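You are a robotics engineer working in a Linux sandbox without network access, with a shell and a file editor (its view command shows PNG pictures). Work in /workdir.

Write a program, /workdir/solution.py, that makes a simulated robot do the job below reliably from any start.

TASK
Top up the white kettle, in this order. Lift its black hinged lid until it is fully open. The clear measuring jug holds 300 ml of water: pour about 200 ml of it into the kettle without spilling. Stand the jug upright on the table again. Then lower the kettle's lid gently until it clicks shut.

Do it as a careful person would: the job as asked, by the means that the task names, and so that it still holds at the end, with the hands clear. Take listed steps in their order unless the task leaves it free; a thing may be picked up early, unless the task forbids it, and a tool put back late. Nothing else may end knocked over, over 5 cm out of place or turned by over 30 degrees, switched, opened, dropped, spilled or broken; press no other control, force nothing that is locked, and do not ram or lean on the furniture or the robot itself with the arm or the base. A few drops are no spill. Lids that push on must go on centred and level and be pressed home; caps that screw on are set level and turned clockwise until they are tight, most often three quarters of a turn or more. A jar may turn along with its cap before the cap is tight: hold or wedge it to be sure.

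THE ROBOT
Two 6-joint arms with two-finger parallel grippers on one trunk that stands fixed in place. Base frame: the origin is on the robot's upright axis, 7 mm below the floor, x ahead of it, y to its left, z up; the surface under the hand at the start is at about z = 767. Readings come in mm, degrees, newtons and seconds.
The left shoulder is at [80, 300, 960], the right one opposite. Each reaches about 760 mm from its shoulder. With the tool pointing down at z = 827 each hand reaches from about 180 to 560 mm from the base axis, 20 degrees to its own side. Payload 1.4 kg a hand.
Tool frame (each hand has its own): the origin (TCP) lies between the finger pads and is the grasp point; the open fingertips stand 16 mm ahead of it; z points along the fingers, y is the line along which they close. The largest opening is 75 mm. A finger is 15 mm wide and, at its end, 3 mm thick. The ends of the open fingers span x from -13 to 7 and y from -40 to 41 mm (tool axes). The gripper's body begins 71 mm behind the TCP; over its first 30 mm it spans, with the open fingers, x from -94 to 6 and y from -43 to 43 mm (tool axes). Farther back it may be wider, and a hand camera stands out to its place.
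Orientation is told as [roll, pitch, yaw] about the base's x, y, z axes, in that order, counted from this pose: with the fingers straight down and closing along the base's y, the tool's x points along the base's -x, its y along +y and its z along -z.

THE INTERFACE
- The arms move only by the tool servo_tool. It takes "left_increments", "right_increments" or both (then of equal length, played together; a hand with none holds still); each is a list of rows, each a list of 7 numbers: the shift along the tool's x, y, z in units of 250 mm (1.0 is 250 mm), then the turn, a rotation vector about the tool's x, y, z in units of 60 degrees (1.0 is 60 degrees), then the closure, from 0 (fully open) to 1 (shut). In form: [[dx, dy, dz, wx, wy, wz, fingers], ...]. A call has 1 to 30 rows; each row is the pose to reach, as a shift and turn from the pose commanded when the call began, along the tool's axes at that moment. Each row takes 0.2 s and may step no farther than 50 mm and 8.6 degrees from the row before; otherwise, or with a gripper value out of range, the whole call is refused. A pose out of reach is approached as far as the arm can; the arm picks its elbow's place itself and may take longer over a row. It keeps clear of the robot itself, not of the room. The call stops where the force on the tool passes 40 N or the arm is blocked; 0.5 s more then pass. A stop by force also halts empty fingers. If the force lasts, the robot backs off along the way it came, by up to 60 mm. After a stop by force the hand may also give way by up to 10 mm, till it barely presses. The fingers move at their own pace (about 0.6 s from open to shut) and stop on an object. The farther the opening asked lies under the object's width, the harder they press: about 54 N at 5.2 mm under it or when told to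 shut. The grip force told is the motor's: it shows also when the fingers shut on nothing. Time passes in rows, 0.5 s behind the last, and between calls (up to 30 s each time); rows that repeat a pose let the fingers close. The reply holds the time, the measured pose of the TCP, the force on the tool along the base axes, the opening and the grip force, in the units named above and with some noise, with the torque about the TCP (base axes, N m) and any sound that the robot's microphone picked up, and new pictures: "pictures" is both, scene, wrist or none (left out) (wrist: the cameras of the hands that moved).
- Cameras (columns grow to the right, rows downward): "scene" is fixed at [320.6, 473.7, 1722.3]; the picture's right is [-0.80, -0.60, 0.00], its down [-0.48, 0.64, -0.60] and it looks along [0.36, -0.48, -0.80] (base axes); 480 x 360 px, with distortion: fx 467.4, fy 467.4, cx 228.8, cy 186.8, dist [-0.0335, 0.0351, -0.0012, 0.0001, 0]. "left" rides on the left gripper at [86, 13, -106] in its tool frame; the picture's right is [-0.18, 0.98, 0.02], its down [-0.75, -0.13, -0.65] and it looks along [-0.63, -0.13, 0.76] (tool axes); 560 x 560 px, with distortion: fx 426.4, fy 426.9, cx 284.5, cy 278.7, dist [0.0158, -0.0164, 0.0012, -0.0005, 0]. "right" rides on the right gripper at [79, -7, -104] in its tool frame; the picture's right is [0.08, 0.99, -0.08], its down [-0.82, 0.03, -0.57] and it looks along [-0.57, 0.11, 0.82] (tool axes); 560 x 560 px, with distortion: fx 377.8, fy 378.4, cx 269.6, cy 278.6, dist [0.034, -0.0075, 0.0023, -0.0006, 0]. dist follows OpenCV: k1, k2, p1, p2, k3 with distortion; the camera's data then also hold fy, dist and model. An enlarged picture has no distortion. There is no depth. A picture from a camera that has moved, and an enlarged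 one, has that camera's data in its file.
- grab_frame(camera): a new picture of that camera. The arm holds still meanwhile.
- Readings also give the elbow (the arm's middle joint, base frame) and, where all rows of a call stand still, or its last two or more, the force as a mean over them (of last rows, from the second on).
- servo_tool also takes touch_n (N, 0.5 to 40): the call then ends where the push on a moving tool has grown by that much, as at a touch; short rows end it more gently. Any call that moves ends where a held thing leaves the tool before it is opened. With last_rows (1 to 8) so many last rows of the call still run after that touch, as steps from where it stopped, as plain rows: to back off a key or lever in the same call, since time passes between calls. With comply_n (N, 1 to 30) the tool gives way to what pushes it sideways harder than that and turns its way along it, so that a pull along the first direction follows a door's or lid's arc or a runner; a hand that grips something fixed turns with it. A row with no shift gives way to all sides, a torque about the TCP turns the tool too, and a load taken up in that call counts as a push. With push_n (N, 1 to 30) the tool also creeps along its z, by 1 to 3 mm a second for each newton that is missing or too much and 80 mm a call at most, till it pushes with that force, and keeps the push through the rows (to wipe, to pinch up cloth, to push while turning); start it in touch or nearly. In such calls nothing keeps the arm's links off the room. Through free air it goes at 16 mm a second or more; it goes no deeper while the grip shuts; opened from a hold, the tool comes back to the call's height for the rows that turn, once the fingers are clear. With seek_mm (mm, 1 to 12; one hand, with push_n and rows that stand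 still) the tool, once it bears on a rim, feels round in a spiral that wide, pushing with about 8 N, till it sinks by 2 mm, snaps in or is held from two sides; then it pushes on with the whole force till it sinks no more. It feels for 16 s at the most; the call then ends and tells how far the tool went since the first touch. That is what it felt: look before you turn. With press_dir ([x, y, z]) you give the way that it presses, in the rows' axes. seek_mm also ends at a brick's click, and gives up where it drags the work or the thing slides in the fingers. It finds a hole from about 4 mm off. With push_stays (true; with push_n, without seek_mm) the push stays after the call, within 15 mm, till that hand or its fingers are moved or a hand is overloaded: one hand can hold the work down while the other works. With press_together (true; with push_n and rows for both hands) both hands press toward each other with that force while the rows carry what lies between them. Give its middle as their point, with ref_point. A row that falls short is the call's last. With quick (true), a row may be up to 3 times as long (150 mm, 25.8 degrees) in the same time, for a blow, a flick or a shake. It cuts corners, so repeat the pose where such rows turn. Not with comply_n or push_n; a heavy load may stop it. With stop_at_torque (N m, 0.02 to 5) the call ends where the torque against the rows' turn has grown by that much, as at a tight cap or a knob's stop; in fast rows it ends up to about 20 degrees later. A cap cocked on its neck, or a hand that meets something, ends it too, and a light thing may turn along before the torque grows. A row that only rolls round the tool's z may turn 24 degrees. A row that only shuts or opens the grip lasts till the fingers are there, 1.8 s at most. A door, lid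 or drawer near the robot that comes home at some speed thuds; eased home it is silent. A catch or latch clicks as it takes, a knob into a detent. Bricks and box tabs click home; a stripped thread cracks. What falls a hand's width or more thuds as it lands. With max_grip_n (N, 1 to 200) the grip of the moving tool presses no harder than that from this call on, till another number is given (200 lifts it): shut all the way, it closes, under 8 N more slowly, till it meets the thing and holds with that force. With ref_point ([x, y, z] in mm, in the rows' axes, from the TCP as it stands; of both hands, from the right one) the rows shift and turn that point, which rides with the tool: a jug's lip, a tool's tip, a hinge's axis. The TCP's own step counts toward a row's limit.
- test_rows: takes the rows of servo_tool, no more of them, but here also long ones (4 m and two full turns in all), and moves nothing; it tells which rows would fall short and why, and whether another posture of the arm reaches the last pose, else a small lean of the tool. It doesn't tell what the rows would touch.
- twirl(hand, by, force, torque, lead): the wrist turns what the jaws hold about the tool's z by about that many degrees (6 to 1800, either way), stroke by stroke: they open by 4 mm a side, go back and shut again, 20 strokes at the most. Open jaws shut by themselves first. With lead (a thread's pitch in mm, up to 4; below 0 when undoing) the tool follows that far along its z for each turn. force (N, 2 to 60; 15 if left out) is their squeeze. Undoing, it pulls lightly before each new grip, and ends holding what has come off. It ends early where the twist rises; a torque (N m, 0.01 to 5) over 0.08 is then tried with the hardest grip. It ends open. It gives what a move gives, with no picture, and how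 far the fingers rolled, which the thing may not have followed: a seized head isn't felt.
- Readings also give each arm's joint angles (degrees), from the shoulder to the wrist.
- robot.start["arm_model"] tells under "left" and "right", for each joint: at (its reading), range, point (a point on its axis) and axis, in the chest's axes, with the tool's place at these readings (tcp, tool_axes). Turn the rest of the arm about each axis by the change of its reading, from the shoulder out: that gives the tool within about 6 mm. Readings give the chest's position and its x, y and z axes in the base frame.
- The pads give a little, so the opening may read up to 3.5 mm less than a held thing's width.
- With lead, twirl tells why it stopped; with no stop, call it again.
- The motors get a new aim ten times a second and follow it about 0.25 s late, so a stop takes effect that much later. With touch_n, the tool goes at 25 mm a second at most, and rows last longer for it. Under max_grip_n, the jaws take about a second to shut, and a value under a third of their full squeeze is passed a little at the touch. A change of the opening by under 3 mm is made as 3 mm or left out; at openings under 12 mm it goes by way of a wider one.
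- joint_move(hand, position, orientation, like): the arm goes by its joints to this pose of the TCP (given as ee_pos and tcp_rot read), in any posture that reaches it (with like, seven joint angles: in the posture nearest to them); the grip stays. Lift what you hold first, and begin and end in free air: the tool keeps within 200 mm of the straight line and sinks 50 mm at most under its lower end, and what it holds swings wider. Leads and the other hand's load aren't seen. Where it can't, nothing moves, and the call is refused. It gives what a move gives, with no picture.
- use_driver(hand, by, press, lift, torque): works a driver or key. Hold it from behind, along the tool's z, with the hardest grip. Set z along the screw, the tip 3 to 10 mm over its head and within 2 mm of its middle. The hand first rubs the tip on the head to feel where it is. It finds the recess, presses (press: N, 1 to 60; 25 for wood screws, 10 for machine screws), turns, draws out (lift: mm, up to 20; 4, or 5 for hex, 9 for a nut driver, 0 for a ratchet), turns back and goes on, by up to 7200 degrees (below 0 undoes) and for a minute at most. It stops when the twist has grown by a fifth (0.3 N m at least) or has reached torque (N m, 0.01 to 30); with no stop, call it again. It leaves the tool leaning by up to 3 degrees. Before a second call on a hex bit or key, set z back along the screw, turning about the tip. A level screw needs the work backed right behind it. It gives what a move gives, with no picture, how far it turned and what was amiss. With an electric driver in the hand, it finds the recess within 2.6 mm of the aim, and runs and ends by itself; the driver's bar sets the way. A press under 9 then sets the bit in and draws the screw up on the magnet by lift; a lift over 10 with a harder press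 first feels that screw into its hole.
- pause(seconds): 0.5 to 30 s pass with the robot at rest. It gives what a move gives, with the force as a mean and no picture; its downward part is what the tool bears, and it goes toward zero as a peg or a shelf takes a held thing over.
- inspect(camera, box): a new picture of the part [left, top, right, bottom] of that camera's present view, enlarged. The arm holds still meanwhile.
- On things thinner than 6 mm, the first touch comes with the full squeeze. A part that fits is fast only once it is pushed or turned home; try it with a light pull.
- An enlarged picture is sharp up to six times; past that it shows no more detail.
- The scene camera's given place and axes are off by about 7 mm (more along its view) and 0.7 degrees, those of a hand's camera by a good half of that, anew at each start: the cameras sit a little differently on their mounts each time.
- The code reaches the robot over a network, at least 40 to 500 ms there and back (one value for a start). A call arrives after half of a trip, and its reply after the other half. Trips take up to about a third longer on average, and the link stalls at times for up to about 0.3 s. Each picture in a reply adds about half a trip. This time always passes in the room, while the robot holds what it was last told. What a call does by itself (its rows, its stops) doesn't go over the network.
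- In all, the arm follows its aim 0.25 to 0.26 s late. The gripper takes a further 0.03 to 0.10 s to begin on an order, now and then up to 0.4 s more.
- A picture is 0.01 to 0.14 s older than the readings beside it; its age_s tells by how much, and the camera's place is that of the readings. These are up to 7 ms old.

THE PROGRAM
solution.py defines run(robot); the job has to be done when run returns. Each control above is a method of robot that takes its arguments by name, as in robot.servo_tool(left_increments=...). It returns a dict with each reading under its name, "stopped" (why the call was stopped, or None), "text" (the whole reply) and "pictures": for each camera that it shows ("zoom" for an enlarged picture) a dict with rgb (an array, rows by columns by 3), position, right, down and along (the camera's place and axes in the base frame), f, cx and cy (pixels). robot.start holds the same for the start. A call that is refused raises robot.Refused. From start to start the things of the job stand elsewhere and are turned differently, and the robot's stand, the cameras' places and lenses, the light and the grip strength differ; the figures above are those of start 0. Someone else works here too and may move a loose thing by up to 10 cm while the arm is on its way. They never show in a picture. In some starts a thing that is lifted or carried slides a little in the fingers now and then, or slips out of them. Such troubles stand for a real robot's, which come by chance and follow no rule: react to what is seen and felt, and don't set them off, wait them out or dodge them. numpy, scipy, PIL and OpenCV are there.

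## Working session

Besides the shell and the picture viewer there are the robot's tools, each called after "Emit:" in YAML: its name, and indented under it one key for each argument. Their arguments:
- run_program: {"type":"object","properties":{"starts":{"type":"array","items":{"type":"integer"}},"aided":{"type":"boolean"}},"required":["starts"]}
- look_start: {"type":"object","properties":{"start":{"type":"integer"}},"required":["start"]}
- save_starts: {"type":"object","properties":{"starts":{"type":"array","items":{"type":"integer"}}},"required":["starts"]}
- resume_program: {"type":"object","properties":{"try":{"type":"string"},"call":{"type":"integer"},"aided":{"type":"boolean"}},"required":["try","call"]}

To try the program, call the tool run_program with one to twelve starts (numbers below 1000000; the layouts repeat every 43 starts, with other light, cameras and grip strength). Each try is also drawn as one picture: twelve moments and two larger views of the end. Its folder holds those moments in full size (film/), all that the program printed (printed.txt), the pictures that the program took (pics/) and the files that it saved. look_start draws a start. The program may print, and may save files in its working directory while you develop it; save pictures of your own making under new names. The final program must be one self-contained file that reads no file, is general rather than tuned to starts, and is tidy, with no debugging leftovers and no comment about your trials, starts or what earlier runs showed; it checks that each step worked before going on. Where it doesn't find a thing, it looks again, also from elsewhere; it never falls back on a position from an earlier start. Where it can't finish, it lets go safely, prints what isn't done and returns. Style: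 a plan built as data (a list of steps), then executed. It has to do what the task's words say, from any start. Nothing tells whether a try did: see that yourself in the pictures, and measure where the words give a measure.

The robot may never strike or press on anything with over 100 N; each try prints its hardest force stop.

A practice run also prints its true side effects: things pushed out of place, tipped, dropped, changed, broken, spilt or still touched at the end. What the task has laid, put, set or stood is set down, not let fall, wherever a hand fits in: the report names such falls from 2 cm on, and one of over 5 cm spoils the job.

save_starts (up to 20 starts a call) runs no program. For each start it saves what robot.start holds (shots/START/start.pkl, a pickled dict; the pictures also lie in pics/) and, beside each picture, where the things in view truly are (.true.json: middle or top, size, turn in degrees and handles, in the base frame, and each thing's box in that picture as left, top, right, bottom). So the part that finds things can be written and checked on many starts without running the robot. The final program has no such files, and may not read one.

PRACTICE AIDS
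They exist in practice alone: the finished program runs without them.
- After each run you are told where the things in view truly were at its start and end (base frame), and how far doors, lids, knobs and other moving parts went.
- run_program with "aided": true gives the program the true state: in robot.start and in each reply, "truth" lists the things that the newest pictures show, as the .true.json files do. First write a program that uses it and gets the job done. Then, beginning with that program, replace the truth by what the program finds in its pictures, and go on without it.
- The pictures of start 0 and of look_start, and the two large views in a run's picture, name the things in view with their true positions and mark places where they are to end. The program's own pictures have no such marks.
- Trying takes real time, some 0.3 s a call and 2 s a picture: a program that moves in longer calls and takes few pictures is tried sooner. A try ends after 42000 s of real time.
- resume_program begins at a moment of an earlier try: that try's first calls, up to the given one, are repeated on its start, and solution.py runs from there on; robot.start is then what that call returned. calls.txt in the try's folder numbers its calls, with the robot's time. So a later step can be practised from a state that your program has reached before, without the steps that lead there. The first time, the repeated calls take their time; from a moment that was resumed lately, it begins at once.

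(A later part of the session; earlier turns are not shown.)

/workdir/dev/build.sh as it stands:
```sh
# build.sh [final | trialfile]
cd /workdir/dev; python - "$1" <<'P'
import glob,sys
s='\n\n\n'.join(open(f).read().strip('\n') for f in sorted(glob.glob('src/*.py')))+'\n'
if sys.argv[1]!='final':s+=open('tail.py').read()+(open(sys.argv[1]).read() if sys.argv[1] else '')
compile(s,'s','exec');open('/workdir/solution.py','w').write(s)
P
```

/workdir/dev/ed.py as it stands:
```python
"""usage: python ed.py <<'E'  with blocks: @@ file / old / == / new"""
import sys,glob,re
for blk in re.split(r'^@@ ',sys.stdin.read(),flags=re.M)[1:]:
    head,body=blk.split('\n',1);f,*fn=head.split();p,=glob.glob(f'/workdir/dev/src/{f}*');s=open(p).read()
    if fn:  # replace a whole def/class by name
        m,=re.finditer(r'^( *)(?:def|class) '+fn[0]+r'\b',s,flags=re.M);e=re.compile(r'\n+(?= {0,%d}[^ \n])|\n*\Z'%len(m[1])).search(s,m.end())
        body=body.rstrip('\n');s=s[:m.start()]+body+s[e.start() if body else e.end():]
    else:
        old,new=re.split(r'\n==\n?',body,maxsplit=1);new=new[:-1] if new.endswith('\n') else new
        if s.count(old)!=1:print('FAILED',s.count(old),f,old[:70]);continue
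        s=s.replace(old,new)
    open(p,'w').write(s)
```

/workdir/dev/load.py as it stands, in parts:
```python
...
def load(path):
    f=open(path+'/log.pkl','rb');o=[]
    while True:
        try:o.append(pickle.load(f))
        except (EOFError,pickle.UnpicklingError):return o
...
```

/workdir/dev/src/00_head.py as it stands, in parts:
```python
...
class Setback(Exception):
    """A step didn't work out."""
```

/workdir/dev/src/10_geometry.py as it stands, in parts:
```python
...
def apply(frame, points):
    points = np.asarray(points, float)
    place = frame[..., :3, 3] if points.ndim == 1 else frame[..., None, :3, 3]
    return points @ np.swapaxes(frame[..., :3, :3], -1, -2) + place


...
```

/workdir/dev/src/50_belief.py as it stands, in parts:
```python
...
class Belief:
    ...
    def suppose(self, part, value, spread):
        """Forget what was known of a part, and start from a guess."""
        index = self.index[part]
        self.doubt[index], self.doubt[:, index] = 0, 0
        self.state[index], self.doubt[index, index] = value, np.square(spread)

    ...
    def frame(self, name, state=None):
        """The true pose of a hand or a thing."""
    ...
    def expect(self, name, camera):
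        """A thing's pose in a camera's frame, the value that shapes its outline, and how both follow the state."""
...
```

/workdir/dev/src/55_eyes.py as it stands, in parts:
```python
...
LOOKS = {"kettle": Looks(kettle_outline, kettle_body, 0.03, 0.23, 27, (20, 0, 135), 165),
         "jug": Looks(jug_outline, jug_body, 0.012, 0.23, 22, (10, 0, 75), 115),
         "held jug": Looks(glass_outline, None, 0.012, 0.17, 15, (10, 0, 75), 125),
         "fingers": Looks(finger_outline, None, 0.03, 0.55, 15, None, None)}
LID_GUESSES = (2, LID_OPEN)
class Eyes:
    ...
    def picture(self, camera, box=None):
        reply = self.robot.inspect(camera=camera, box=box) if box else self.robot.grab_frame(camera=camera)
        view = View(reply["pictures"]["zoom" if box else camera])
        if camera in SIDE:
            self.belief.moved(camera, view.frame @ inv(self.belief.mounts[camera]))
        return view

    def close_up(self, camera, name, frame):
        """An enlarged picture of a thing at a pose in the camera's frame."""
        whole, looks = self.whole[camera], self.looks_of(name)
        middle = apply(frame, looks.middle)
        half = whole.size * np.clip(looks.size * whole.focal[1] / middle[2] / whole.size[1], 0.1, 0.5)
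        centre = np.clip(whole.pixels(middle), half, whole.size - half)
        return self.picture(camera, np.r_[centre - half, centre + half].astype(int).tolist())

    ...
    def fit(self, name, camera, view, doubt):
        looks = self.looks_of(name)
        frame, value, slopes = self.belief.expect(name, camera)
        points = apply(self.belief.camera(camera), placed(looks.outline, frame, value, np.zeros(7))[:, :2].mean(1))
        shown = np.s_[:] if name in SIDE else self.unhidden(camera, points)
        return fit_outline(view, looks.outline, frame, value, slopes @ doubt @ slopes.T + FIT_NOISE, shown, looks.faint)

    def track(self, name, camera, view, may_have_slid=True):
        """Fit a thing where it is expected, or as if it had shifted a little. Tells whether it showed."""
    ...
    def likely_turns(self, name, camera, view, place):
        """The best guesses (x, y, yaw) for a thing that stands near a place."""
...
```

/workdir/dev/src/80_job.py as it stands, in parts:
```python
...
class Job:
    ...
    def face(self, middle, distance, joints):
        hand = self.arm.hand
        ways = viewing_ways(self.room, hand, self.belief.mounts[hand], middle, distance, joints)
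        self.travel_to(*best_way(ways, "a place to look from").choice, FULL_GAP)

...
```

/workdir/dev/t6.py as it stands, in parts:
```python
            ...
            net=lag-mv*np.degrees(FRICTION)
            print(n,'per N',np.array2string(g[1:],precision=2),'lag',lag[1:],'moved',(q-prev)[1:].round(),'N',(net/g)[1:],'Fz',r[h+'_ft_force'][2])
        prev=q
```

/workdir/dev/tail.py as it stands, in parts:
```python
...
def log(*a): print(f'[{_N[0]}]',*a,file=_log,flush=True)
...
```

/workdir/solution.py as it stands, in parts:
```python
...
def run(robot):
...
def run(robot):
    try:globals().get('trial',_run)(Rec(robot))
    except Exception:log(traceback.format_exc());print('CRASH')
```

```bash
cd /workdir/dev && cat src/35_outlines.py; cat load.py; cat pic.py
```

```text
#  outlines
# An outline is an array of short edges, as a thing shows them to an eye in its own frame.
# Each edge has four rows: its start, its end, a point on its inner side, and that side's tint.

ANY, DARK, BLUE, RED = (0, 0, 0), (-1, -1, -1), (-1, 0, 1), (2, -1, -1)


def curve(points, inside=(0, 0, 0), tint=ANY):
    points = np.asarray(points, float)
    inside, tint = np.broadcast_to(inside, points.shape), np.broadcast_to(tint, points.shape)
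    return np.stack([points[:-1], points[1:], (inside[:-1] + inside[1:]) / 2, tint[1:]], 1)


def polar(radius, angle, z):
    angle = np.radians(angle)
    return np.stack(np.broadcast_arrays(radius * np.cos(angle), radius * np.sin(angle), z), -1)


def ring(radius, z, tint=ANY, start=0, end=360, count=48, spout=0, width=17):
    angle = np.linspace(start, end, count + 1)
    return curve(polar(radius + spout * np.exp(-((angle - 180) / width) ** 2), angle, z), (0, 0, z), tint)


def flanks(radius, z, eye, tint=ANY):
    """The two side contours of a round body."""
    graze = (radius - np.gradient(radius, z) * (z - eye[2])) / np.hypot(eye[0], eye[1])
    swing = np.degrees(np.arccos(np.clip(graze, -1, 1)))
    return [curve(polar(radius, bearing(eye) + side * swing, z), polar(0, 0, z), tint) for side in (1, -1)]


def contour(profile, eye, start, end, count):
    """The contour of a dark, round and flattish body, whose profile (radius, z) is given by four Bezier points."""
    part = np.linspace(0, 1, 60)[:, None]
    radius, z = sum(k * part ** i * (1 - part) ** (3 - i) * profile[i] for i, k in enumerate((1, 3, 3, 1))).T
    angle = np.linspace(start, end, count + 1)
    out, up = polar(1, angle, 0) @ eye - radius.max(), eye[2] - z[radius.argmax()]
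    bulge = np.sign(up) * (radius * up - z * out[:, None]) / np.hypot(out, up)[:, None]
    weight = np.exp((bulge - bulge.max(1, keepdims=True)) / 0.05)
    weight /= weight.sum(1, keepdims=True)
    return curve(polar(weight @ radius, angle, weight @ z), (0, 0, z.mean()), DARK)


def handle(corners, rounding, thick, wide, eye, tint=ANY):
    """The two contours of an oval bar that runs through corners (x, z)."""
    corners = np.insert(np.array(corners, float), 1, 0, axis=1)
    part = np.linspace(0, 1, 5)[:, None]
    line = [corners[:1]]
    for before, at, after in zip(corners, corners[1:], corners[2:]):
        bend = at + rounding * ((1 - part) ** 2 * unit(before - at) + part ** 2 * unit(after - at))
        line += [np.linspace(line[-1][-1], bend[0], 4 if len(line) == 1 else 9)[1:-1], bend]
    line = np.vstack(line + [np.linspace(line[-1][-1], corners[-1], 4 if len(line) > 3 else 11)[1:]])
    along = unit(np.gradient(line, axis=0))
    across, flat = unit(np.cross(along, eye - line)), np.cross(along, [0, 1, 0])
    a, b = thick * (across * flat).sum(1, keepdims=True), wide * across[:, 1:2]
    out = (thick * a * flat + wide * b * [0, 1, 0]) / np.hypot(a, b)
    return [curve(line + side * out, line, tint) for side in (1, -1)]


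def moved(frame, outline):
    return np.concatenate([apply(frame, outline[:, :3]), outline[:, 3:]], 1)


def kettle_wall(z):
    return np.polyval(np.polyfit([15, 100, 190], [79.6, 70.3, 60.0], 2), z)


def kettle_side(eye):
    z, near = np.linspace(15, 170, 17), bearing(eye) + np.linspace(-70, 70, 21)
    return np.vstack(flanks(kettle_wall(z), z, eye) + [
        curve(polar(79.5, near, 12.9), polar(79, near, 5), DARK),
        curve(polar(79.6, near, 0.5), polar(79, near, 5), DARK)])


def kettle_body(eye, lid):
    """The part of the kettle's outline that is the same however it is turned."""
    return np.vstack([ring(58, 195, count=32), kettle_side(eye)])


def lid_outline(eye):
    corner = np.degrees(np.arccos(-42.6 / 59))
    dome = contour([(58.7, 195.1), (61.8, 200.6), (50.9, 203.0), (0, 207.7)], eye, -corner, corner, 64)
    across = np.linspace(-1, 1, 19)
    low = polar(0, 0, 195.7) + np.outer(across, (0, 40, 0)) - (42.3, 0, 0)
    high = low + np.outer(2.3 + 2.1 * (1 - across ** 2), UP)
    front = [curve(high, (0, 0, 190)), curve(low if eye[0] < -42 else high, (0, 0, 205))]
    stem = shift(-12.5)
    eye = apply(inv(stem), eye)
    knob = [contour([(4.2, 212.6), (16.4, 215.1), (11.4, 224.4), (8.4, 224.0)], eye, 0, 360, 24),
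            *flanks(np.full(4, 5.1), np.linspace(210, 215, 4), eye, DARK)]
    return np.vstack([dome, *front, moved(stem, np.vstack(knob))])


def kettle_outline(eye, lid):
    slant = lid_pose(lid)
    z = np.linspace(40.1, 143.3, 11)
    window = [curve(polar(kettle_wall(z) + 0.7, angle, z), polar(kettle_wall(z), -95, z), DARK)
              for angle in (-101.8, -92.4)]
    across = np.linspace(-13.6, 13.2, 4)
    paddle = np.vstack([np.linspace((102, across[0]), (125.9, across[0]), 4), np.c_[[125.9] * 2, across[1:3]],
                        np.linspace((126.7, across[3]), (102, across[3]), 4)])
    switch = moved(about("z", -60.0) @ shift(z=17.9), curve(np.c_[paddle, [0] * 10], (112, 0, 0), DARK))
    grip = handle([(68, 176.3), (120.6, 180.8), (128.6, 44.0), (80, 33.7)], 31.4, 10.8, 11.3, eye, DARK)
    mouth = ring(56.4, 192.4, DARK, count=90, spout=19.9, width=17.1)
    top = moved(slant, lid_outline(apply(inv(slant), eye)))
    return np.vstack([top, mouth, kettle_side(eye), switch, *window, *grip])


def jug_wall(eye):
    foot = ring(48.7, 0, ANY, bearing(eye) - 80, bearing(eye) + 80, 18)
    return np.vstack([foot, *flanks(np.linspace(50.6, 58.6, 15), np.linspace(10, 135, 15), eye)])


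def jug_water(eye, level):
    near = bearing(eye)
    return np.vstack([ring(jug_inside(level), level, BLUE, near + 80, near + 280, 28),
                      ring(jug_inside(level), level, ANY, near - 80, near + 80, 20)])


def jug_body(eye, level):
    """The part of the jug's outline that is the same however it is turned."""
    return np.vstack([ring(59.3, 143.4, count=40), jug_wall(eye), jug_water(eye, level)])


def glass_outline(eye, level):
    """The jug without its water, which doesn't tip with it."""
    marks = [ring(jug_inside(z) + 3.3, z - 0.5, RED, -111.3, -101.3 if step % 2 else -94.4, 3 - step % 2)
             for step, z in enumerate(level_of(np.arange(250, 1001, 125)))]
    grip = handle([(61, 131.4), (97.4, 132.3), (93.9, 34)], 20.7, 4.7, 11.3, eye)
    return np.vstack([ring(59.3, 143.4, count=64, spout=12.2, width=17.1), jug_wall(eye), *grip, *marks])


def jug_outline(eye, level):
    return np.vstack([glass_outline(eye, level), jug_water(eye, level)])


def finger_outline(eye, gap):
    back = [(7, 1.7, 12.6), (7, 4.1, -0.4), (7, 6.1, -12.4), (7, 10.9, -24.4), (7, 16, -36.4), (7, 21, -48.4)]
    back = np.vstack([np.linspace(a, b, 3, endpoint=False) for a, b in zip(back, back[1:])])
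    finger = np.vstack([curve(back, back * [1, 0, 1], DARK),
                        curve(np.linspace((-12, 0, 9.6), (-40, 0, -32.4), 9), (0, 9, -17), DARK),
                        curve(np.linspace((5, -0.5, 13.6), (-4, -0.5, 13.6), 4), (0, 3, 14), DARK),
                        curve(np.linspace((6.5, 0.2, 13.6), (6.5, 1.2, 13.6), 7), (0, 1, 0), DARK)])
    return np.vstack([moved(np.diag([1, side, 1, 1]) @ shift(y=gap / 2), finger) for side in (1, -1)])


def behind_balls(points, eye, middles, radii):
    """Which points the balls hide; a ball round the eye hides nothing."""
    radii = radii * (norm(middles - eye, axis=1) > radii + 15)
    way = eye - points
    part = np.clip(np.einsum("pbi,pi->pb", middles - points[:, None], way) / (way ** 2).sum(1, keepdims=True), 0, 1)
    return (norm(points[:, None] + part[..., None] * way[:, None] - middles, axis=-1) < radii).any(1)


def behind_kettle(points, eye, lid):
    """Which points the kettle hides; all is given in the kettle's frame."""
    way = unit(eye - points)
    first = np.maximum((((0, 0, 150) - points) * way).sum(1) - 170, 4)
    steps = np.minimum(first[:, None] + np.arange(0, 300, 6), norm(eye - points, axis=1)[:, None])
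    covered = (lid < 10) & (from_drum(points, 58, 0, 195) < 0) & (points[:, 0] > -42)
    return covered | (from_kettle(points[:, None] + steps[..., None] * way[:, None], lid) < -3).any(1)
import glob,json,pickle,sys,time
for _f in sorted(glob.glob('/workdir/dev/src/*.py')): exec(compile(open(_f).read(),_f,'exec'))
np.set_printoptions(precision=1,suppress=True,linewidth=170)
def truth(s):
    T={}
    for f in glob.glob(f'/workdir/shots/{s}/**/*.true.json',recursive=True):
        d=json.load(open(f));d=d['things'] if isinstance(d,dict) and 'things' in d else d
        for t in d:T[t['name']]=t
    return T
def tframe(t,off): return shift(*t['centre'][:2],t['foot_top_z'][0])@about('z',t['yaw'])@shift(off)
def layout(s):
    T=truth(s);return tframe(T['kettle'],-31.5),tframe(T['measuring jug'],-15)
def shot(s): return pickle.load(open(f'/workdir/shots/{s}/start.pkl','rb'))
def load(path):
    f=open(path+'/log.pkl','rb');o=[]
    while True:
        try:o.append(pickle.load(f))
        except (EOFError,pickle.UnpicklingError):return o
def sheet(ims,cols,path='/workdir/dev/a.png'):
    ims=list(ims)+[ims[0]*0]*(-len(ims)%cols);cv2.imwrite(path,np.vstack([np.hstack(ims[i:i+cols]) for i in range(0,len(ims),cols)])[...,::-1])
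def rpose(r,h): return pose(Rotation.from_euler('xyz',r[h+'_tcp_rot'],degrees=True).as_matrix()@np.diag([-1.,1,-1]),r[h+'_ee_pos'])
def draw(view,outline,faint,size=400,crop=True):
    P=view.pixels(outline[:,:2]);ok=view.holds(P.mean(1));p=P[ok].reshape(-1,2)
    lo,hi=(p.min(0)-8,p.max(0)+8) if crop and len(p) else (np.zeros(2),view.size)
    k=size/(hi-lo).max();o=(lo+hi)/2-size/k/2
    im=cv2.warpAffine(view.rgb,np.array([[k,0,-k*o[0]],[0,k,-k*o[1]]]),(size,size),flags=cv2.INTER_CUBIC)
    if not len(p):return im
    n,off,cl=view.edges_near(outline,4,faint);q=(cl*np.exp(-.5*off**2)).max(1)
    for (a,b),m in zip((P[ok]-o)*k,q[ok]):
        a,b=a*.7+b*.3,a*.3+b*.7;cv2.line(im,tuple((a*8).astype(int)),tuple((b*8).astype(int)),(0,255,0) if m>.4 else (255,0,0),1,cv2.LINE_AA,3)
    return im
def replay(L):
    cmd={h:rpose(L[0][2],h) for h in SIDE}
    for n,(k,a,r) in enumerate(L):
        for h in SIDE:
            if k=='servo_tool' and h+'_increments' in a:
                rows=cmd[h]@nudge(np.array(a[h+'_increments'])[:,:6]*[250,250,250,60,60,60]);cmd[h]=rpose(r,h) if r['stopped'] else rows[-1]
                yield n,h,np.degrees(inverse(h,rows)[0]),np.degrees(inverse(h,rpose(r,h))[0]),r
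from load import *
d=glob.glob('/workdir/runs/'+sys.argv[1])[-1];L=load(d);cols,w=int(sys.argv[2]),int(sys.argv[3]);ims=[];F=[]
try:
    f=open(d+'/fits.pkl','rb')
    while 1:F.append(pickle.load(f))
except Exception:pass
for n in sys.argv[4:]:
    for p in L[abs(int(n))][2]['pictures'].values():
        V=View(p);im=V.rgb;k=w/max(im.shape);im=cv2.resize(im,None,fx=k,fy=k,interpolation=cv2.INTER_AREA if k<1 else cv2.INTER_CUBIC);o=np.zeros((w,w,3),'u1');o[:im.shape[0],:im.shape[1]]=im;cv2.putText(o,n,(3,14),0,.5,(255,255,0));ims.append(o)
        for m,name,ok,out,faint in F:
            if m==int(n):
                P=V.pixels(out[:,:2])
                for a,b in (P[V.holds(P.mean(1))]+.5)*k-.5:cv2.line(o,tuple(((a*.7+b*.3)*8).astype(int)),tuple(((a*.3+b*.7)*8).astype(int)),(0,255,0) if ok else (255,0,0),1,cv2.LINE_AA,3)
sheet(ims,cols)
```

```bash
cd /workdir/dev && python pic.py 033_start41 2 520 150 151; sed -n 161,175p ../runs/033_start41/log.txt | cut -c1-170
```

```text
[155] >> find_things
[157]  see kettle scene ok 0.64/162 0.64/162 [ 0.9  2.2  1.  -0.9 -0.  -3.2  1. ] -> [584.1 179.4 260.8] 3.0
[159]  see jug scene ok 0.47/98 0.47/98 [-0.9  0.4 -0.6 -0.1  0.1 -1.3 -0.1] -> [481.5 -44.1  28.7] 11.1
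[159] << find_things cpu6 k [581. 178. 753.] -99.0  m [477. -45. 753.] 29.0  lid 2.9 tab 755.9
[159] << recover cpu6 k [581. 178. 753.] -99.0  m [477. -45. 753.] 29.0  lid 2.9 tab 755.9
[160] l t343 [ 446.  283. 1051.] miss [-0.7  0.9 -2.4] [ 0.2 -0.1  0.6 -0.3 -0.1 -0.1] gap 74.9 lid 2.9
[161]  see kettle left ok 0.46/105 0.46/105 [-1.1  0.7 -2.1 -0.5  0.5  0.2 -1.6] -> [584.9 179.2 260.9] 0.5
[162]  see kettle scene ok 0.61/153 0.61/153 [-0.  -0.4  1.5 -0.7 -0.1  0.1  0.9] -> [584.8 179.2 261. ] 1.0
[162] >> press_lid
[162] WAY the knob 0.4 left [80, 55]
[163] l t348 [ 428.  260. 1050.] miss [ 0.   1.  -1.2] [ 0.2  0.2 -0.   0.1 -0.1  0.1] gap 74.9 lid 2.9
[164]  see kettle scene ok 0.62/157 0.62/157 [-0.  -0.2  1.3 -0.7 -0.1  0.   0.6] -> [584.8 179.2 261. ] 1.3
[165]  see kettle left ok 0.41/97 0.42/98 [ 0.1  0.3 -0.7 -0.3  0.   0.  -0.6] -> [584.9 179.2 261. ] 1.0
[166] l t352 [ 582.  193. 1012.] miss [ 3.2 -1.   0.6] [-0.1  0.2 -0.2 -0.7  0.1 -0. ] gap 55.0 lid 2.9
[167]  see kettle scene ok 0.62/150 0.62/150 [-0.  -0.2  1.3 -0.6 -0.1  0.1  0.4] -> [584.9 179.2 261. ] 1.2
```

View /workdir/dev/a.png

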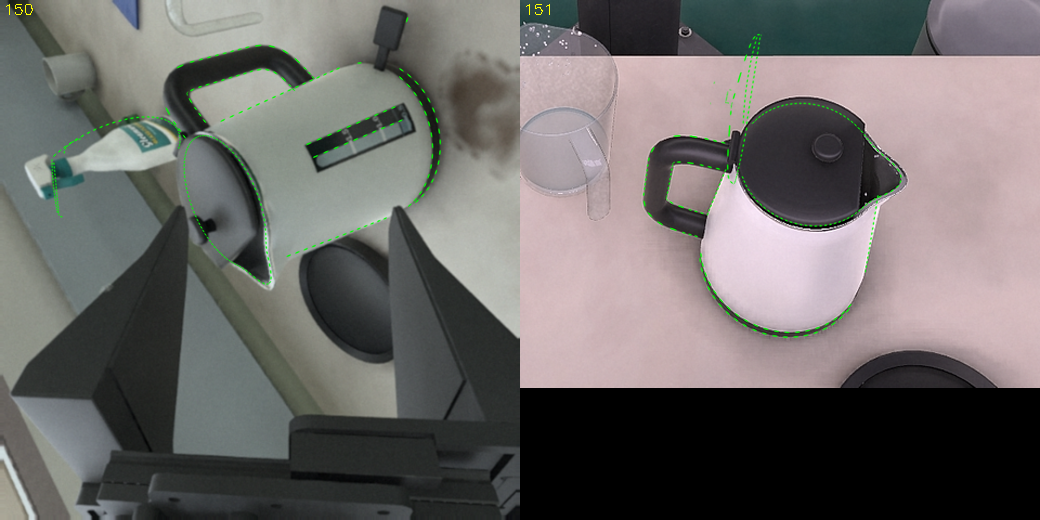

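```bash
cd /workdir/dev && python ed.py <<'E'
@@ 55 settle
    def settle(self, name, views, part, guesses, spread):
        """Suppose that one of some guesses at a part with which a thing fits the views best. Tells its score."""
        def score(guess):
            self.belief.suppose(part, guess, spread)
            return sum(self.fit(name, camera, view, self.belief.doubt).score for camera, view in views.items())

        return score(max(guesses, key=score))
@@ 55
            score = self.settle(name, camera, view, name, self.likely_turns(name, camera, view, place), [12, 12, 6])
            if name == "kettle":
                score = self.settle(name, camera, view, "lid", LID_GUESSES, 3)
==
            score = self.settle(name, {camera: view}, name, self.likely_turns(name, camera, view, place), [12, 12, 6])
            if name == "kettle":
                score = self.settle(name, {camera: view}, "lid", LID_GUESSES, 3)
@@ 80 gauge
    def gauge(self, name, part, guesses):
        """Measure the lid's angle or the water's level afresh."""
        eyes, hand = self.eyes, self.arm.hand
        self.face(apply(self.belief.frame(name), LOOKS[name].middle), 2.3 * LOOKS[name].size, self.arm.joints)
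        views = {hand: eyes.picture(hand), "scene": eyes.close_up("scene", name, self.belief.expect(name, "scene")[0])}
        eyes.settle(name, views, part, guesses, 3)
        if not any([eyes.track(name, camera, view) for camera, view in views.items()]):
            raise Setback(f"the {name} doesn't show where it stood")
        return self.belief[part]
@@ 35
#  outlines
==
# ---------------------------------------------------------------- outlines
E
head -3 src/35_outlines.py; cat src/60_room.py src/62_ways.py; cat smoke.py
```

```text
# ---------------------------------------------------------------- outlines
# An outline is an array of short edges, as a thing shows them to an eye in its own frame.
# Each edge has four rows: its start, its end, a point on its inner side, and that side's tint.
# ---------------------------------------------------------------- keeping clear


class Room(namedtuple("Room", "kettle lid jug hold arms known")):
    """What the arms must keep clear of. Hold is the jug's pose in the tool frame while it is carried, else None."""

    @classmethod
    def of(cls, belief):
        hold = inv(belief.frame(belief.holder)) @ belief.frame("jug") if belief.holder else None
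        arms = {hand: chain(hand, belief.true_joints(hand)) for hand in SIDE}
        return cls(belief.frame("kettle"), belief["lid"], belief.stand("jug"), hold, arms, len(belief.found) == 2)

    def from_unknown(self, points):
        """How far points are from where other things may stand: behind and beside the kettle and the jug."""
        flat, kettle, jug = points[..., :2], self.kettle[:2, 3], self.jug[:2, 3]
        left, right = (SHOULDER[hand][:2] for hand in SIDE)
        lanes = [(left, right, 420), (left, kettle, 290), (right, kettle, 290),
                 (left, jug, 165), (right, jug, 165), (kettle, jug, 165)] if self.known else []
        return np.maximum.reduce([points[..., 2] - self.kettle[2, 3] - 280] + [-from_rod(flat, *lane) for lane in lanes])

    def from_other_arm(self, hand, points):
        tool, (_, *links), _ = self.arms[OTHER[hand]]
        links += [apply(tool, (-20, 0, -40)), apply(tool, (70, 0, -118))]
        return np.minimum.reduce([from_rod(points, start, end, 65) for start, end in zip(links, links[1:])])

    def clearance(self, hand, joints, gap, touched=None):
        """The least distance of an arm and its load from anything, but for its fingers from the thing touched."""
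        middles, radii = arm_balls(hand, joints, gap)
        from_table = middles[..., 2] - self.kettle[2, 3] - radii
        if self.hold is not None:
            load = apply(forward(hand, joints) @ self.hold, JUG_BALLS[:, :3])
            middles, radii = np.concatenate([middles, load], -2), np.r_[radii, JUG_BALLS[:, 3]]
            if touched != "table":
                from_table = middles[..., 2] - self.kettle[2, 3] - radii
        apart = {"kettle": from_kettle(apply(inv(self.kettle), middles), self.lid), "trunk": from_trunk(middles),
                 "arm": self.from_other_arm(hand, middles), "unknown": self.from_unknown(middles)}
        if self.hold is None:
            apart["jug"] = from_jug(apply(inv(self.jug), middles))
        if touched in apart:
            apart[touched][..., :TOUCHING_BALLS] = np.inf
            apart[touched][..., :2 * len(FINGER_BALLS) + len(GRIPPER_BALLS)] += 12  # the hand is guided by sight here
        return np.minimum((np.minimum.reduce(list(apart.values())) - radii).min(-1), from_table.min(-1))

    def strain(self, hand, tools, gap, touched=None):
        """How tight each of some paths (rows of tool poses) is: 0 if roomy, infinite if it can't be done."""
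        joints, spare = inverse(hand, tools)
        spare, clear = spare.min(-1), np.zeros(len(tools))
        fit = spare > 1
        if fit.any():
            room = self._replace(hold=self.hold[fit]) if np.ndim(self.hold) > 2 else self
            clear[fit] = room.clearance(hand, joints[fit], gap, touched).min(-1)
        return np.where(clear > 3, (np.maximum(16 - spare, 0) / 6) ** 2 + (np.maximum(22 - clear, 0) / 9) ** 2, np.inf)

    def route(self, hand, start, end, gap):
        """Joint angles to pass through on a free way, with a carried jug tipped too little to spill."""
        def free(joints, roomy):
            tools = forward(hand, joints)
            wanted = np.minimum((least + 0.15 * norm(tools[:, None, :3, 3] - ends[:, :3, 3], axis=-1)).min(1), roomy)
            upright = self.hold is None or tilt_of(tools @ self.hold) < max(tilt_of(ends @ self.hold).max() + 4, 30)
            return upright & (self.clearance(hand, joints, gap) >= wanted)

        least = np.minimum(self.clearance(hand, np.array([start, end]), gap) - 3, 30)
        ends = forward(hand, np.array([start, end]))
        if self.hold is not None:
            straight, spare = inverse(hand, between(*ends @ self.hold, 15, 5) @ inv(self.hold))
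            if spare.min() > 3 and free(straight, 25).all():
                return straight
        random = np.random.default_rng(0)
        for count, roomy in ((120, 30), (250, 20), (300, 10)):
            aside = random.normal([-30, 0, 50, 0, 0, 0], [70, 70, 60, 8, 8, 18], (3000, 6))
            aside *= random.uniform(0.2, 2.6, (3000, 1))
            tools = forward(hand, start + random.random((3000, 1)) * (end - start))
            stops, spare = inverse(hand, pose(turn(aside[:, 3:]) @ tools[:, :3, :3], tools[:, :3, 3] + aside[:, :3]))
            stops = np.vstack([start, end, stops[(spare > 6) & free(stops, roomy)][:count]])
            way = shortest_way(stops, lambda joints: free(joints, roomy))
            if way is not None:
                return way
        raise Setback(f"the {hand} arm finds no free way")


def shortest_way(stops, free):
    """The stops on the shortest free way from the first stop (left out) to the second, if there is one."""
    lengths = norm(stops[:, None] - stops, axis=-1) + 0.1 * (1 - np.eye(len(stops)))
    queue, reached = [(0, 0, [0, 0])], set()
    while queue:
        _, length, way = heappop(queue)
        if way[-1] in reached or not free(np.linspace(*stops[way[-2:]], 24)).all():
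            continue
        if way[-1] == 1:
            return stops[way[2:]]
        reached.add(way[-1])
        for stop, so_far in enumerate(length + lengths[way[-1]]):
            heappush(queue, (so_far + lengths[stop, 1], so_far, way + [stop]))
    return None
# ---------------------------------------------------------------- ways to work the lid and the jug

Way = namedtuple("Way", "cost hand choice")
SHIFTING_COST = 2.5
TWISTING_COST = 2.5


def best_way(ways, what):
    way = min(ways, key=lambda way: way.cost, default=Way(np.inf, None, None))
    if np.isinf(way.cost):
        raise Setback(f"no arm reaches {what}")
    return way


def cheapest(hand, costs, *choices):
    return Way(costs.min(), hand, [choice[costs.argmin()] for choice in choices])


def fork(heading, side, tip, slope, gap):
    """Tool pose in the kettle's frame with one finger above the other, and the lower one's tip at a point."""
    return (pose(place=tip) @ about("y", slope) @ about("z", heading) @ FORWARD @ about("z", 90 * side)
            @ shift(-1, side * gap / 2, -16))


def fork_on_lid(heading, side, last_slope, angles, gap):
    """Tool poses with the lower finger under the lid's front edge."""
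    slope = np.interp(angles, [0, LID_OPEN], [0, 1]) * (last_slope - 15) + 15
    return fork(heading, side, apply(lid_pose(angles), (-25, 0, 191)), slope, gap)


def fork_over_lid(heading, side, slope):
    """Tool poses and gaps with which the upper finger hooks the open lid and draws it onto the lower one."""
    angles = np.linspace(LID_OPEN, 58, 7)
    gaps = np.linspace(26 / np.cos(np.radians(LID_OPEN - slope)), 32, 7)
    return fork(heading, side, apply(lid_pose(angles), (-36, 0, 208)), slope, -gaps), gaps


def fork_ways(room):
    swing, side, last_slope = grid(np.arange(-60, 16, 5), [1, -1], [15, 25, 35, 45])
    heading, column = swing * side, np.s_[:, None]
    paths = np.concatenate([
        fork(heading[column], side[column], [(-70, 0, 222), (-34, 0, 184)], 45, FULL_GAP),
        shift(z=[0, 0, 0, 20]) @ fork_on_lid(heading[column], side[column], last_slope[column], [0, 45, 90, 85], 60)], 1)
    for hand in SIDE:
        strain = room._replace(lid=0).strain(hand, room.kettle @ paths, FULL_GAP, "kettle")
        yield cheapest(hand, strain + ((swing + 18) / 26) ** 2 + ((45 - last_slope) / 20) ** 2, heading, side, last_slope)


def on_knob(heading, slope):
    """Tool pose in the lid's frame that takes the knob from two sides."""
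    return shift(*KNOB) @ about("z", heading) @ about("y", slope) @ FORWARD @ shift(4, 0, -4)


def knob_ways(room, twist):
    heading, slope = grid(np.arange(0, 360, 10), [25, 30, 37, 45, 55, 70])
    grips = about("z", [0, twist / 2, twist]) @ on_knob(heading, slope)[:, None]
    paths = room.kettle @ np.concatenate([grips, shift(z=35) @ grips], 1)
    for hand in SIDE:
        yield cheapest(hand, room.strain(hand, paths, 55, "kettle") + (70 - slope) / 40, heading, slope)


def pinch(around, lean, flip):
    """Tool pose in the jug's frame with one finger inside its wall and one outside.

    A finger is a flat wedge; it dips in until it is 50 mm wide at the rim.
    """
    back, front = np.tan(np.radians([lean, lean - 44.4]))
    depth = np.clip(50 / (back - front), 18, 48)
    return (about("z", around) @ shift(57, 0, 145) @ about("y", 3) @ shift(0, flip * depth * (back + front) / 2, -depth)
            @ about("x", lean * flip) @ about("z", 90 * flip) @ about("y", 180) @ shift(-7, 0, -28))


AROUND, LEAN, FLIP = grid(np.r_[-145:-39:15, 40:146:15], [-15, 0, 15, 30, 45, 58, 65, 70, 75], [1, -1])
PINCHES = pinch(AROUND, LEAN, FLIP)
PINCH_COSTS = ((LEAN - 22) / 38) ** 4 + (abs(AROUND) > 135)
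FIT_TO_POUR = (abs(AROUND) < 135) & (LEAN < 60)


def tipped(heading, tilt):
    """Pose in the kettle's frame of the jug as it pours toward a heading."""
    tilt = np.asarray(tilt, float)
    aim = -18 - 14 * np.sin(np.radians(heading)) ** 2  # from the side, the jug must pass before the open lid
    back, high = np.interp(tilt, [35, 50], [60, 10]), np.interp(tilt, [35, 50, 75], [240, 242, 224])
    return shift(aim) @ about("z", heading + 180) @ shift(back, 0, high) @ about("y", -tilt) @ shift(*-LIP)


def pouring_costs(room, hand, grips):
    """For each grip on the jug: the strain of its best pour, and that pour's heading."""
    headings = np.arange(-100, 101, 10)
    which, heading = grid(np.arange(len(grips)), headings)
    paths = room.kettle @ tipped(heading[:, None], [35, 50, 64, 78]) @ grips[which, None]
    costs = room._replace(lid=LID_OPEN, hold=inv(grips[which, None])).strain(hand, paths, 4) + (heading / 120) ** 4
    costs = costs.reshape(len(grips), -1)
    return costs.min(1), headings[costs.argmin(1)]


def picking_costs(room, hand, jugs, wanted):
    """For each pose of the jug (rows), the cost of taking it with each of the wanted pinches (columns)."""
    costs = np.full((len(jugs), len(PINCHES)), np.inf)
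    for row, jug in zip(costs, jugs):
        paths = shift(z=[0, 42]) @ jug @ PINCHES[wanted, None]
        row[wanted] = room._replace(jug=jug).strain(hand, paths, PINCH_GAP, "jug") + PINCH_COSTS[wanted]
    return costs


def serving_costs(room):
    """For each hand, the cost of pouring with each pinch."""
    return {hand: np.where(FIT_TO_POUR, pouring_costs(room, hand, PINCHES)[0], np.inf) for hand in SIDE}


def serving_ways(room, pours):
    for hand, pour in pours.items():
        yield cheapest(hand, picking_costs(room, hand, [room.jug], np.isfinite(pour))[0] + pour, PINCHES)


def shifting_ways(room, pours, places):
    """Ways to stand the jug anew: where it can be taken for pouring, or else nearer to such a pose."""
    place, yaw = grid(np.arange(len(places)), np.arange(-180, 180, 20))
    jugs = pose(room.jug[:3, :3], places[place]) @ about("z", yaw)
    clear = from_kettle(apply(inv(room.kettle) @ jugs, JUG_BALLS[:, :3]), room.lid).min(1)
    free = clear > min(35, clear[(place == 0) & (yaw == 0)][0] - 3)
    jugs, yaw = jugs[free], yaw[free]
    serve = np.min([(picking_costs(room, hand, jugs, pour < 6) + pour).min(1) for hand, pour in pours.items()], 0)
    apart = norm(jugs[:, None, :3, 3] - jugs[:, :3, 3], axis=-1) / 60 + abs(wrap(yaw[:, None] - yaw)) / 90
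    ahead = (serve + apart + SHIFTING_COST * (apart > 0)).min(1) + norm(jugs[:, :3, 3] - room.jug[:3, 3], axis=1) / 200
    for hand in SIDE:
        take = picking_costs(room, hand, [room.jug], np.isfinite(PINCH_COSTS))[0]
        costs = take + picking_costs(room, hand, jugs, np.isfinite(take)) + (ahead + abs(yaw) / 200)[:, None]
        jug, grip = np.unravel_index(costs.argmin(), costs.shape)
        yield Way(costs.min() + SHIFTING_COST, hand, (PINCHES[grip], jugs[jug]))


def standing_ways(room, hand, places):
    """Poses, near to where it stood, in which the carried jug can be stood."""
    place, yaw = grid(np.arange(len(places)), np.arange(-60, 61, 10))
    jugs = pose(room.jug[:3, :3], places[place]) @ about("z", yaw)
    strain = room.strain(hand, shift(z=[0, 42]) @ jugs[:, None] @ inv(room.hold), PINCH_GAP, "table")
    yield cheapest(hand, strain + norm(places[place] - room.jug[:3, 3], axis=1) / 12 + abs(yaw) / 10, jugs)


def twisting_ways(room):
    """Ways to turn the kettle by its knob, or to leave it, so that its lid and its mouth are within reach."""
    for twist in (0, 20, -20, 40, -40, 60, -60, 80, -80, 100, -100):
        turned = room._replace(kettle=room.kettle @ about("z", twist))
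        cost = min(way.cost for way in fork_ways(turned)) + min(pour.min() for pour in serving_costs(turned).values())
        if not twist:
            yield Way(cost, None, None)
            if cost < TWISTING_COST + 1:
                return
        for way in knob_ways(room, twist):
            yield Way(cost + TWISTING_COST + abs(twist) / 50 + way.cost / 2, way.hand, (*way.choice, twist))


def viewing_ways(room, hand, mount, middle, distance, joints):
    """Tool poses, near to some joint angles, from which the hand's camera sees a point above its fingers."""
    heading, slope, roll = grid(np.arange(0, 360, 15), [20, 35, 50], np.arange(0, 360, 20))
    tools = (pose(place=middle) @ about("z", heading) @ about("y", slope) @ FORWARD @ about("z", roll)
             @ shift(z=-distance) @ about("x", -13) @ inv(mount))
    costs = 3 * room.strain(hand, tools[:, None] @ shift(z=[0, 25]), FULL_GAP)
    yield cheapest(hand, costs + norm(inverse(hand, tools)[0] - joints, axis=1), tools)
# offline dry run: ideal robot, ideal eyes.  smoke.py SCATTER seeds...
import load as M,io,contextlib,traceback
from load import *
M.FRICTION=np.zeros(6);M.STIFFNESS=np.full(6,1e15)
class Fake:
    class Refused(Exception):pass
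    def __init__(s,st):s.start=st;s.T={h:read_tool(st,h) for h in SIDE};s.n=0;s.picks=0;s.sp=99
    def servo_tool(s,**k):
        (key,rows),=k.items();h=key.split('_')[0];rows=np.array(rows);assert len(rows)<=30;P=s.T[h]@nudge(rows[:,:6]*[250,250,250,60,60,60]);s.T[h]=T=P[-1];s.n+=1
        g=max(75*(1-rows[-1,6]),22 if norm(apply(inv(s.B.frame('kettle')),T[:3,3])-KNOB)<20 else 6)
        return {h+'_ee_pos':T[:3,3],h+'_tcp_rot':Rotation.from_matrix((T@about('y',180))[:3,:3]).as_euler('xyz',degrees=True),h+'_finger_gap':g,'stopped':None,'heard':'click'}
class E:
    def __init__(s,r,B):s.r,s.B=r,B;r.B=B
    def search(s,n,c):
        if n not in s.B.found:F=s.r.F[n];s.B.suppose(n,[*F[:2,3],bearing(F[:3,0])],1);s.B.suppose('table',F[2,3],1);s.B.found.add(n)
        return True
    def from_hand(s,h,n):i=s.B.index[h+' offset'];s.B.doubt[i,i]*=.1;return True
    def bare_table(s,c,p):return (norm(p[:,:2],axis=1)>400)&(s.r.g.random(len(p))<.8)
    def __getattr__(s,k):return lambda *a,**k:True
M.Eyes=E;tj=Belief.took_jug
def took(s,h):R.picks+=1;tj(s,h)
Belief.took_jug=took;sc=float(sys.argv[1]);ok=[]
for s in map(int,sys.argv[2:]):
    R=Fake(shot(s%43));R.g=g=np.random.default_rng(s);K,J=layout(s%43);z=g.normal(0,3)
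    while 1:
        d=g.normal(0,4,(2,2));d[g.integers(2)]+=polar(g.uniform(.3,1)*sc,g.uniform(0,360),0)[:2];R.F={n:shift(*v,z)@F@about('z',g.normal(0,1+sc/8)) for n,F,v in zip(('kettle','jug'),(K,J),d)}
        if from_kettle(apply(inv(R.F['kettle'])@R.F['jug'],JUG_BALLS[:,:3]),0).min()>18:break
    o=io.StringIO()
    with contextlib.redirect_stdout(o):
        try:run(R)
        except Exception:print(traceback.format_exc()[-300:])
    t=o.getvalue().strip().split('\n')
    if len(t)>1:print(s,s%43,d.round().ravel(),t[0][:80],'|',t[-1][:28])
    else:ok.append(R.picks)
print('clean',len(ok),'picks',np.bincount(ok))
```

```bash
cd /workdir/dev && awk '/>> lift_lid/,/<< lift_lid/' ../runs/033_start26/log.txt | grep -v ' see ' | cut -c1-150; python - <<'E'
from load import *
import re
for d in sorted(glob.glob('/workdir/runs/03[023]_*')+glob.glob('/workdir/runs/029_*')):
    T=open(d+'/log.txt').read().split('\n');L=load(d)
    for i,l in enumerate(T):
        if '<< lift_lid' in l:
            j=max(k for k in range(i) if '>> lift_lid' in T[k]);M=[x for x in T[j:i] if ' miss ' in x]
            M=M[-3:-1] if '!!' in T[i-1] else M[-4:-2]
            o=[]
            for x in M:
                n=int(re.match(r'\[(\d+)',x)[1]);h={'l':'left','r':'right'}[x.split()[1]]
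                o+=[x[x.index('miss')+5:x.index('] [',x.index('miss'))+1],'F',np.array(L[n][2][h+'_ft_force']).round(),'lid',x.split()[-1],'|']
            print(d[14:],*o)
E
```

```text
[10] >> lift_lid
[10] WAY the lid 0.7 left [40, -1, 45]
[11] l t31 [ 442.  290. 1092.] miss [-0.1 -1.2  0.6] [-0.2 -0.2  0.2 -0.3 -0.  -0.3] gap 75.0 lid -0.0
[14] l t39 [ 395.  194. 1096.] miss [ 0.4 -0.2 -0.4] [ 0.1  0.4 -0.4  0.4 -0.2 -0.1] gap 75.0 lid -0.0
[17] l t43 [ 380.  294. 1046.] miss [-0.9  0.4 -1.9] [ 0.1  0.1  0.3  0.   0.2 -0.3] gap 75.0 lid -0.0
[20] l t47 [ 543.  244. 1014.] miss [ 0.5  0.1 -0.2] [-0.1 -0.1  0.  -0.1  0.4 -0.1] gap 75.0 lid -0.0
[23] l t50 [539. 230. 996.] miss [-0.6  0.3 -2.2] [ 0.   0.3 -0.2  0.6  0.1  0.2] gap 75.0 lid -0.0
[24] l t52 [539. 230. 996.] miss [-0.2 -1.3 -0.8] [-0.1  0.1  0.2 -0.3 -0.2 -0.4] gap 75.0 lid -0.0
[25] l t57 [540. 233. 984.] miss [0.4 4.  8.4] [ 0.5 -0.9  0.2 -1.3 -0.6 -0.2] gap 74.7 lid 0.9
[26] l t60 [ 534.  216. 1022.] miss [  5.    8.1 -26. ] [ 0.5  1.7  1.1 -0.4  3.3  0.9] gap 75.0 lid 0.1
[27] l t67 [539. 230. 996.] miss [0.8 0.3 1.4] [ 0.1 -0.3  0.5 -1.  -0.3 -0.4] gap 75.0 lid -0.0
[27] !! lift_lid Setback("the lid's catch didn't give")
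[27] << lift_lid cpu5 k [538. 193. 756.] -106.0  m [ 553. -176.  756.] 179.0  lid -0.0 tab 758.8
[38] >> lift_lid
[38] WAY the lid 0.7 left [40, -1, 45]
[39] l t90 [ 437.  287. 1092.] miss [ 1.  -0.3 -0.7] [-0.2  0.3 -0.1 -0.   0.4 -0.1] gap 75.0 lid -0.0
[42] l t98 [ 377.  291. 1047.] miss [-0.8 -1.1 -1.8] [-0.1  0.2  0.3  0.1 -0.  -0.5] gap 75.0 lid -0.0
[45] l t102 [ 541.  242. 1015.] miss [0.8 0.7 0.5] [ 0.1 -0.3  0.5 -0.8  0.2 -0.3] gap 75.0 lid -0.0
[48] l t105 [537. 228. 997.] miss [-0.2 -0.6 -2.7] [-0.2  0.4 -0.2  0.5  0.4  0. ] gap 75.0 lid -0.0
[49] l t110 [538. 231. 985.] miss [0.8 0.7 8.6] [ 0.1 -1.  -0.1 -0.8 -0.2  0.1] gap 74.7 lid 4.6
[50] l t113 [ 533.  213. 1023.] miss [ 1.   1.1 -3. ] [ 0.1  0.5 -0.6  0.9  0.3  0.7] gap 75.0 lid 20.3
[51] l t117 [ 509.  133. 1073.] miss [ 4.1  7.4 -2.2] [ 0.7  0.   0.1 -0.2  1.1  0.4] gap 61.2 lid 82.0
[52] l t120 [ 531.  198. 1086.] miss [1.6 0.8 0.3] [ 0.1  0.2 -0.3 -0.1  0.1 -0. ] gap 61.2 lid 82.0
[52] << lift_lid cpu3 k [538. 193. 756.] -106.0  m [ 553. -176.  756.] 179.0  lid 82.0 tab 759.2
029_start15 [ 1.1 -5.9 15.1] F [ 0. -1.  4.] lid 3.0 | [ -1.1 -13.2  -1.4] F [-2. -3. -3.] lid 13.9 |
029_start24 [-0.  -3.4 13.1] F [-0.  0.  2.] lid 5.8 | [ 1.3 -0.8 -3.4] F [ 4. -5. -2.] lid 19.2 |
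029_start34 [ 1.   1.4 10.1] F [ 0. -0.  3.] lid 4.9 | [ 0.5  1.1 -4.2] F [-1. -0. -3.] lid 19.0 |
029_start7 [ 1.7 -4.5 11.4] F [ 0. -1.  4.] lid 2.9 | [  3.5 -12.1  -3.3] F [-0. -4. -2.] lid 14.2 |
029_start9 [ 1.4 -3.4 14.4] F [1. 0. 4.] lid 6.1 | [ 0.9 -1.5 -3.7] F [ 2. -2. -2.] lid 19.0 |
030_start14 [3.2 3.3 9.9] F [1. 1. 4.] lid 2.9 | [ 6.5  7.3 -1.4] F [ 2.  1. -2.] lid 15.8 |
030_start17 [ 2.  -3.7 13. ] F [-0. -1.  5.] lid 2.9 | [  4.9 -10.8  -2.2] F [ 1. -1. -2.] lid 14.3 |
030_start18 [ 4.3 -0.9 16.6] F [-0.  2.  4.] lid 6.5 | [ 1.1 -0.3 -5.7] F [ 0. -1. -3.] lid 16.4 |
030_start21 [-0.9 -2.2 14. ] F [-0. -1.  5.] lid 7.3 | [0.3 1.  0.8] F [-4. -2. -3.] lid 22.3 |
030_start29 [ 3.5 -0.2 14. ] F [ 1. -0.  4.] lid 7.7 | [0.6 0.4 3.3] F [-1.  2. -3.] lid 24.2 |
030_start50 [ 2.9 -4.8 13.4] F [ 1. -0.  4.] lid 2.9 | [  4.  -12.3  -3.9] F [ 0. -2. -2.] lid 12.9 |
032_start12 [ 2.3 -1.1 13. ] F [ 1. -0.  2.] lid 7.3 | [-0.6  0.4 -3.4] F [ 1.  0. -3.] lid 20.5 |
032_start16 [-0.2 -5.2 13.7] F [ 3. -4.  4.] lid 2.9 | [  0.7 -13.7  -1.3] F [-2. -3. -2.] lid 14.8 |
032_start19 [ 3.  -1.6 13.9] F [ 0. -0.  5.] lid 6.4 | [ 0.1 -1.  -2.5] F [ 2.  0. -5.] lid 20.0 |
032_start23 [ 2.2  0.5 10.8] F [0. 1. 3.] lid 5.9 | [ 0.3 -1.8 -4.2] F [-0. -1. -3.] lid 19.0 |
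032_start8 [ 4.6 -2.  13.5] F [-2. -1.  4.] lid 2.9 | [ 8.2 -8.2 -7.5] F [ 1. -3. -3.] lid 10.5 |
033_start26 [0.4 4.  8.4] F [-4. -0.  3.] lid 0.9 | [  5.    8.1 -26. ] F [ 1.  2. -7.] lid 0.1 |
033_start26 [0.8 0.7 8.6] F [-1. -1.  4.] lid 4.6 | [ 1.   1.1 -3. ] F [ 2. -0. -2.] lid 20.3 |
033_start28 [ 2.6  3.8 11.5] F [0. 1. 5.] lid 2.8 | [ 4.9  8.7 -2.6] F [-1.  2. -2.] lid 14.3 |
033_start30 [ 5.5 -1.7 13. ] F [-0. -0.  4.] lid 2.9 | [  6.8  -8.9 -14.4] F [ 1. -3. -3.] lid 7.0 |
033_start35 [ 2.1  3.1 11.6] F [0. 1. 3.] lid 5.2 | [ 0.8  0.6 -4.1] F [-2. -1. -3.] lid 19.0 |
033_start36 [ 4.8 -0.9 14.9] F [-1. -1.  5.] lid 2.9 | [ 6.  -8.1 -7.2] F [ 1. -3. -3.] lid 10.6 |
033_start37 [ 1.3  1.  13.1] F [ 2. -1.  5.] lid 6.5 | [ 0.7 -1.5 -5.8] F [ 0. -0. -2.] lid 18.2 |
033_start39 [ 2.2 -1.2 14.2] F [1. 0. 3.] lid 7.4 | [-0.7 -1.3 -5.4] F [-1.  1. -4.] lid 18.3 |
033_start41 [ 1.7  1.1 10.8] F [ 1. -0.  4.] lid 5.7 | [ 1.2  0.5 -3.5] F [ 0.  0. -2.] lid 20.2 |
```

```bash
cd /workdir/dev && time python smoke.py 0 20 22 25 27 31 32 33 40 42 3 && bash build.sh && python - <<'E'
import subprocess
print(subprocess.run('python -m pyflakes /workdir/solution.py',shell=True,capture_output=True,text=True))
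E
```

```text
clean 10 picks [0 7 3]
CompletedProcess(args='python -m pyflakes /workdir/solution.py', returncode=1, stdout='', stderr='
python3.13: No module named pyflakes\n')
real	1m5.746s
user	1m4.802s
sys	0m1.009s
```

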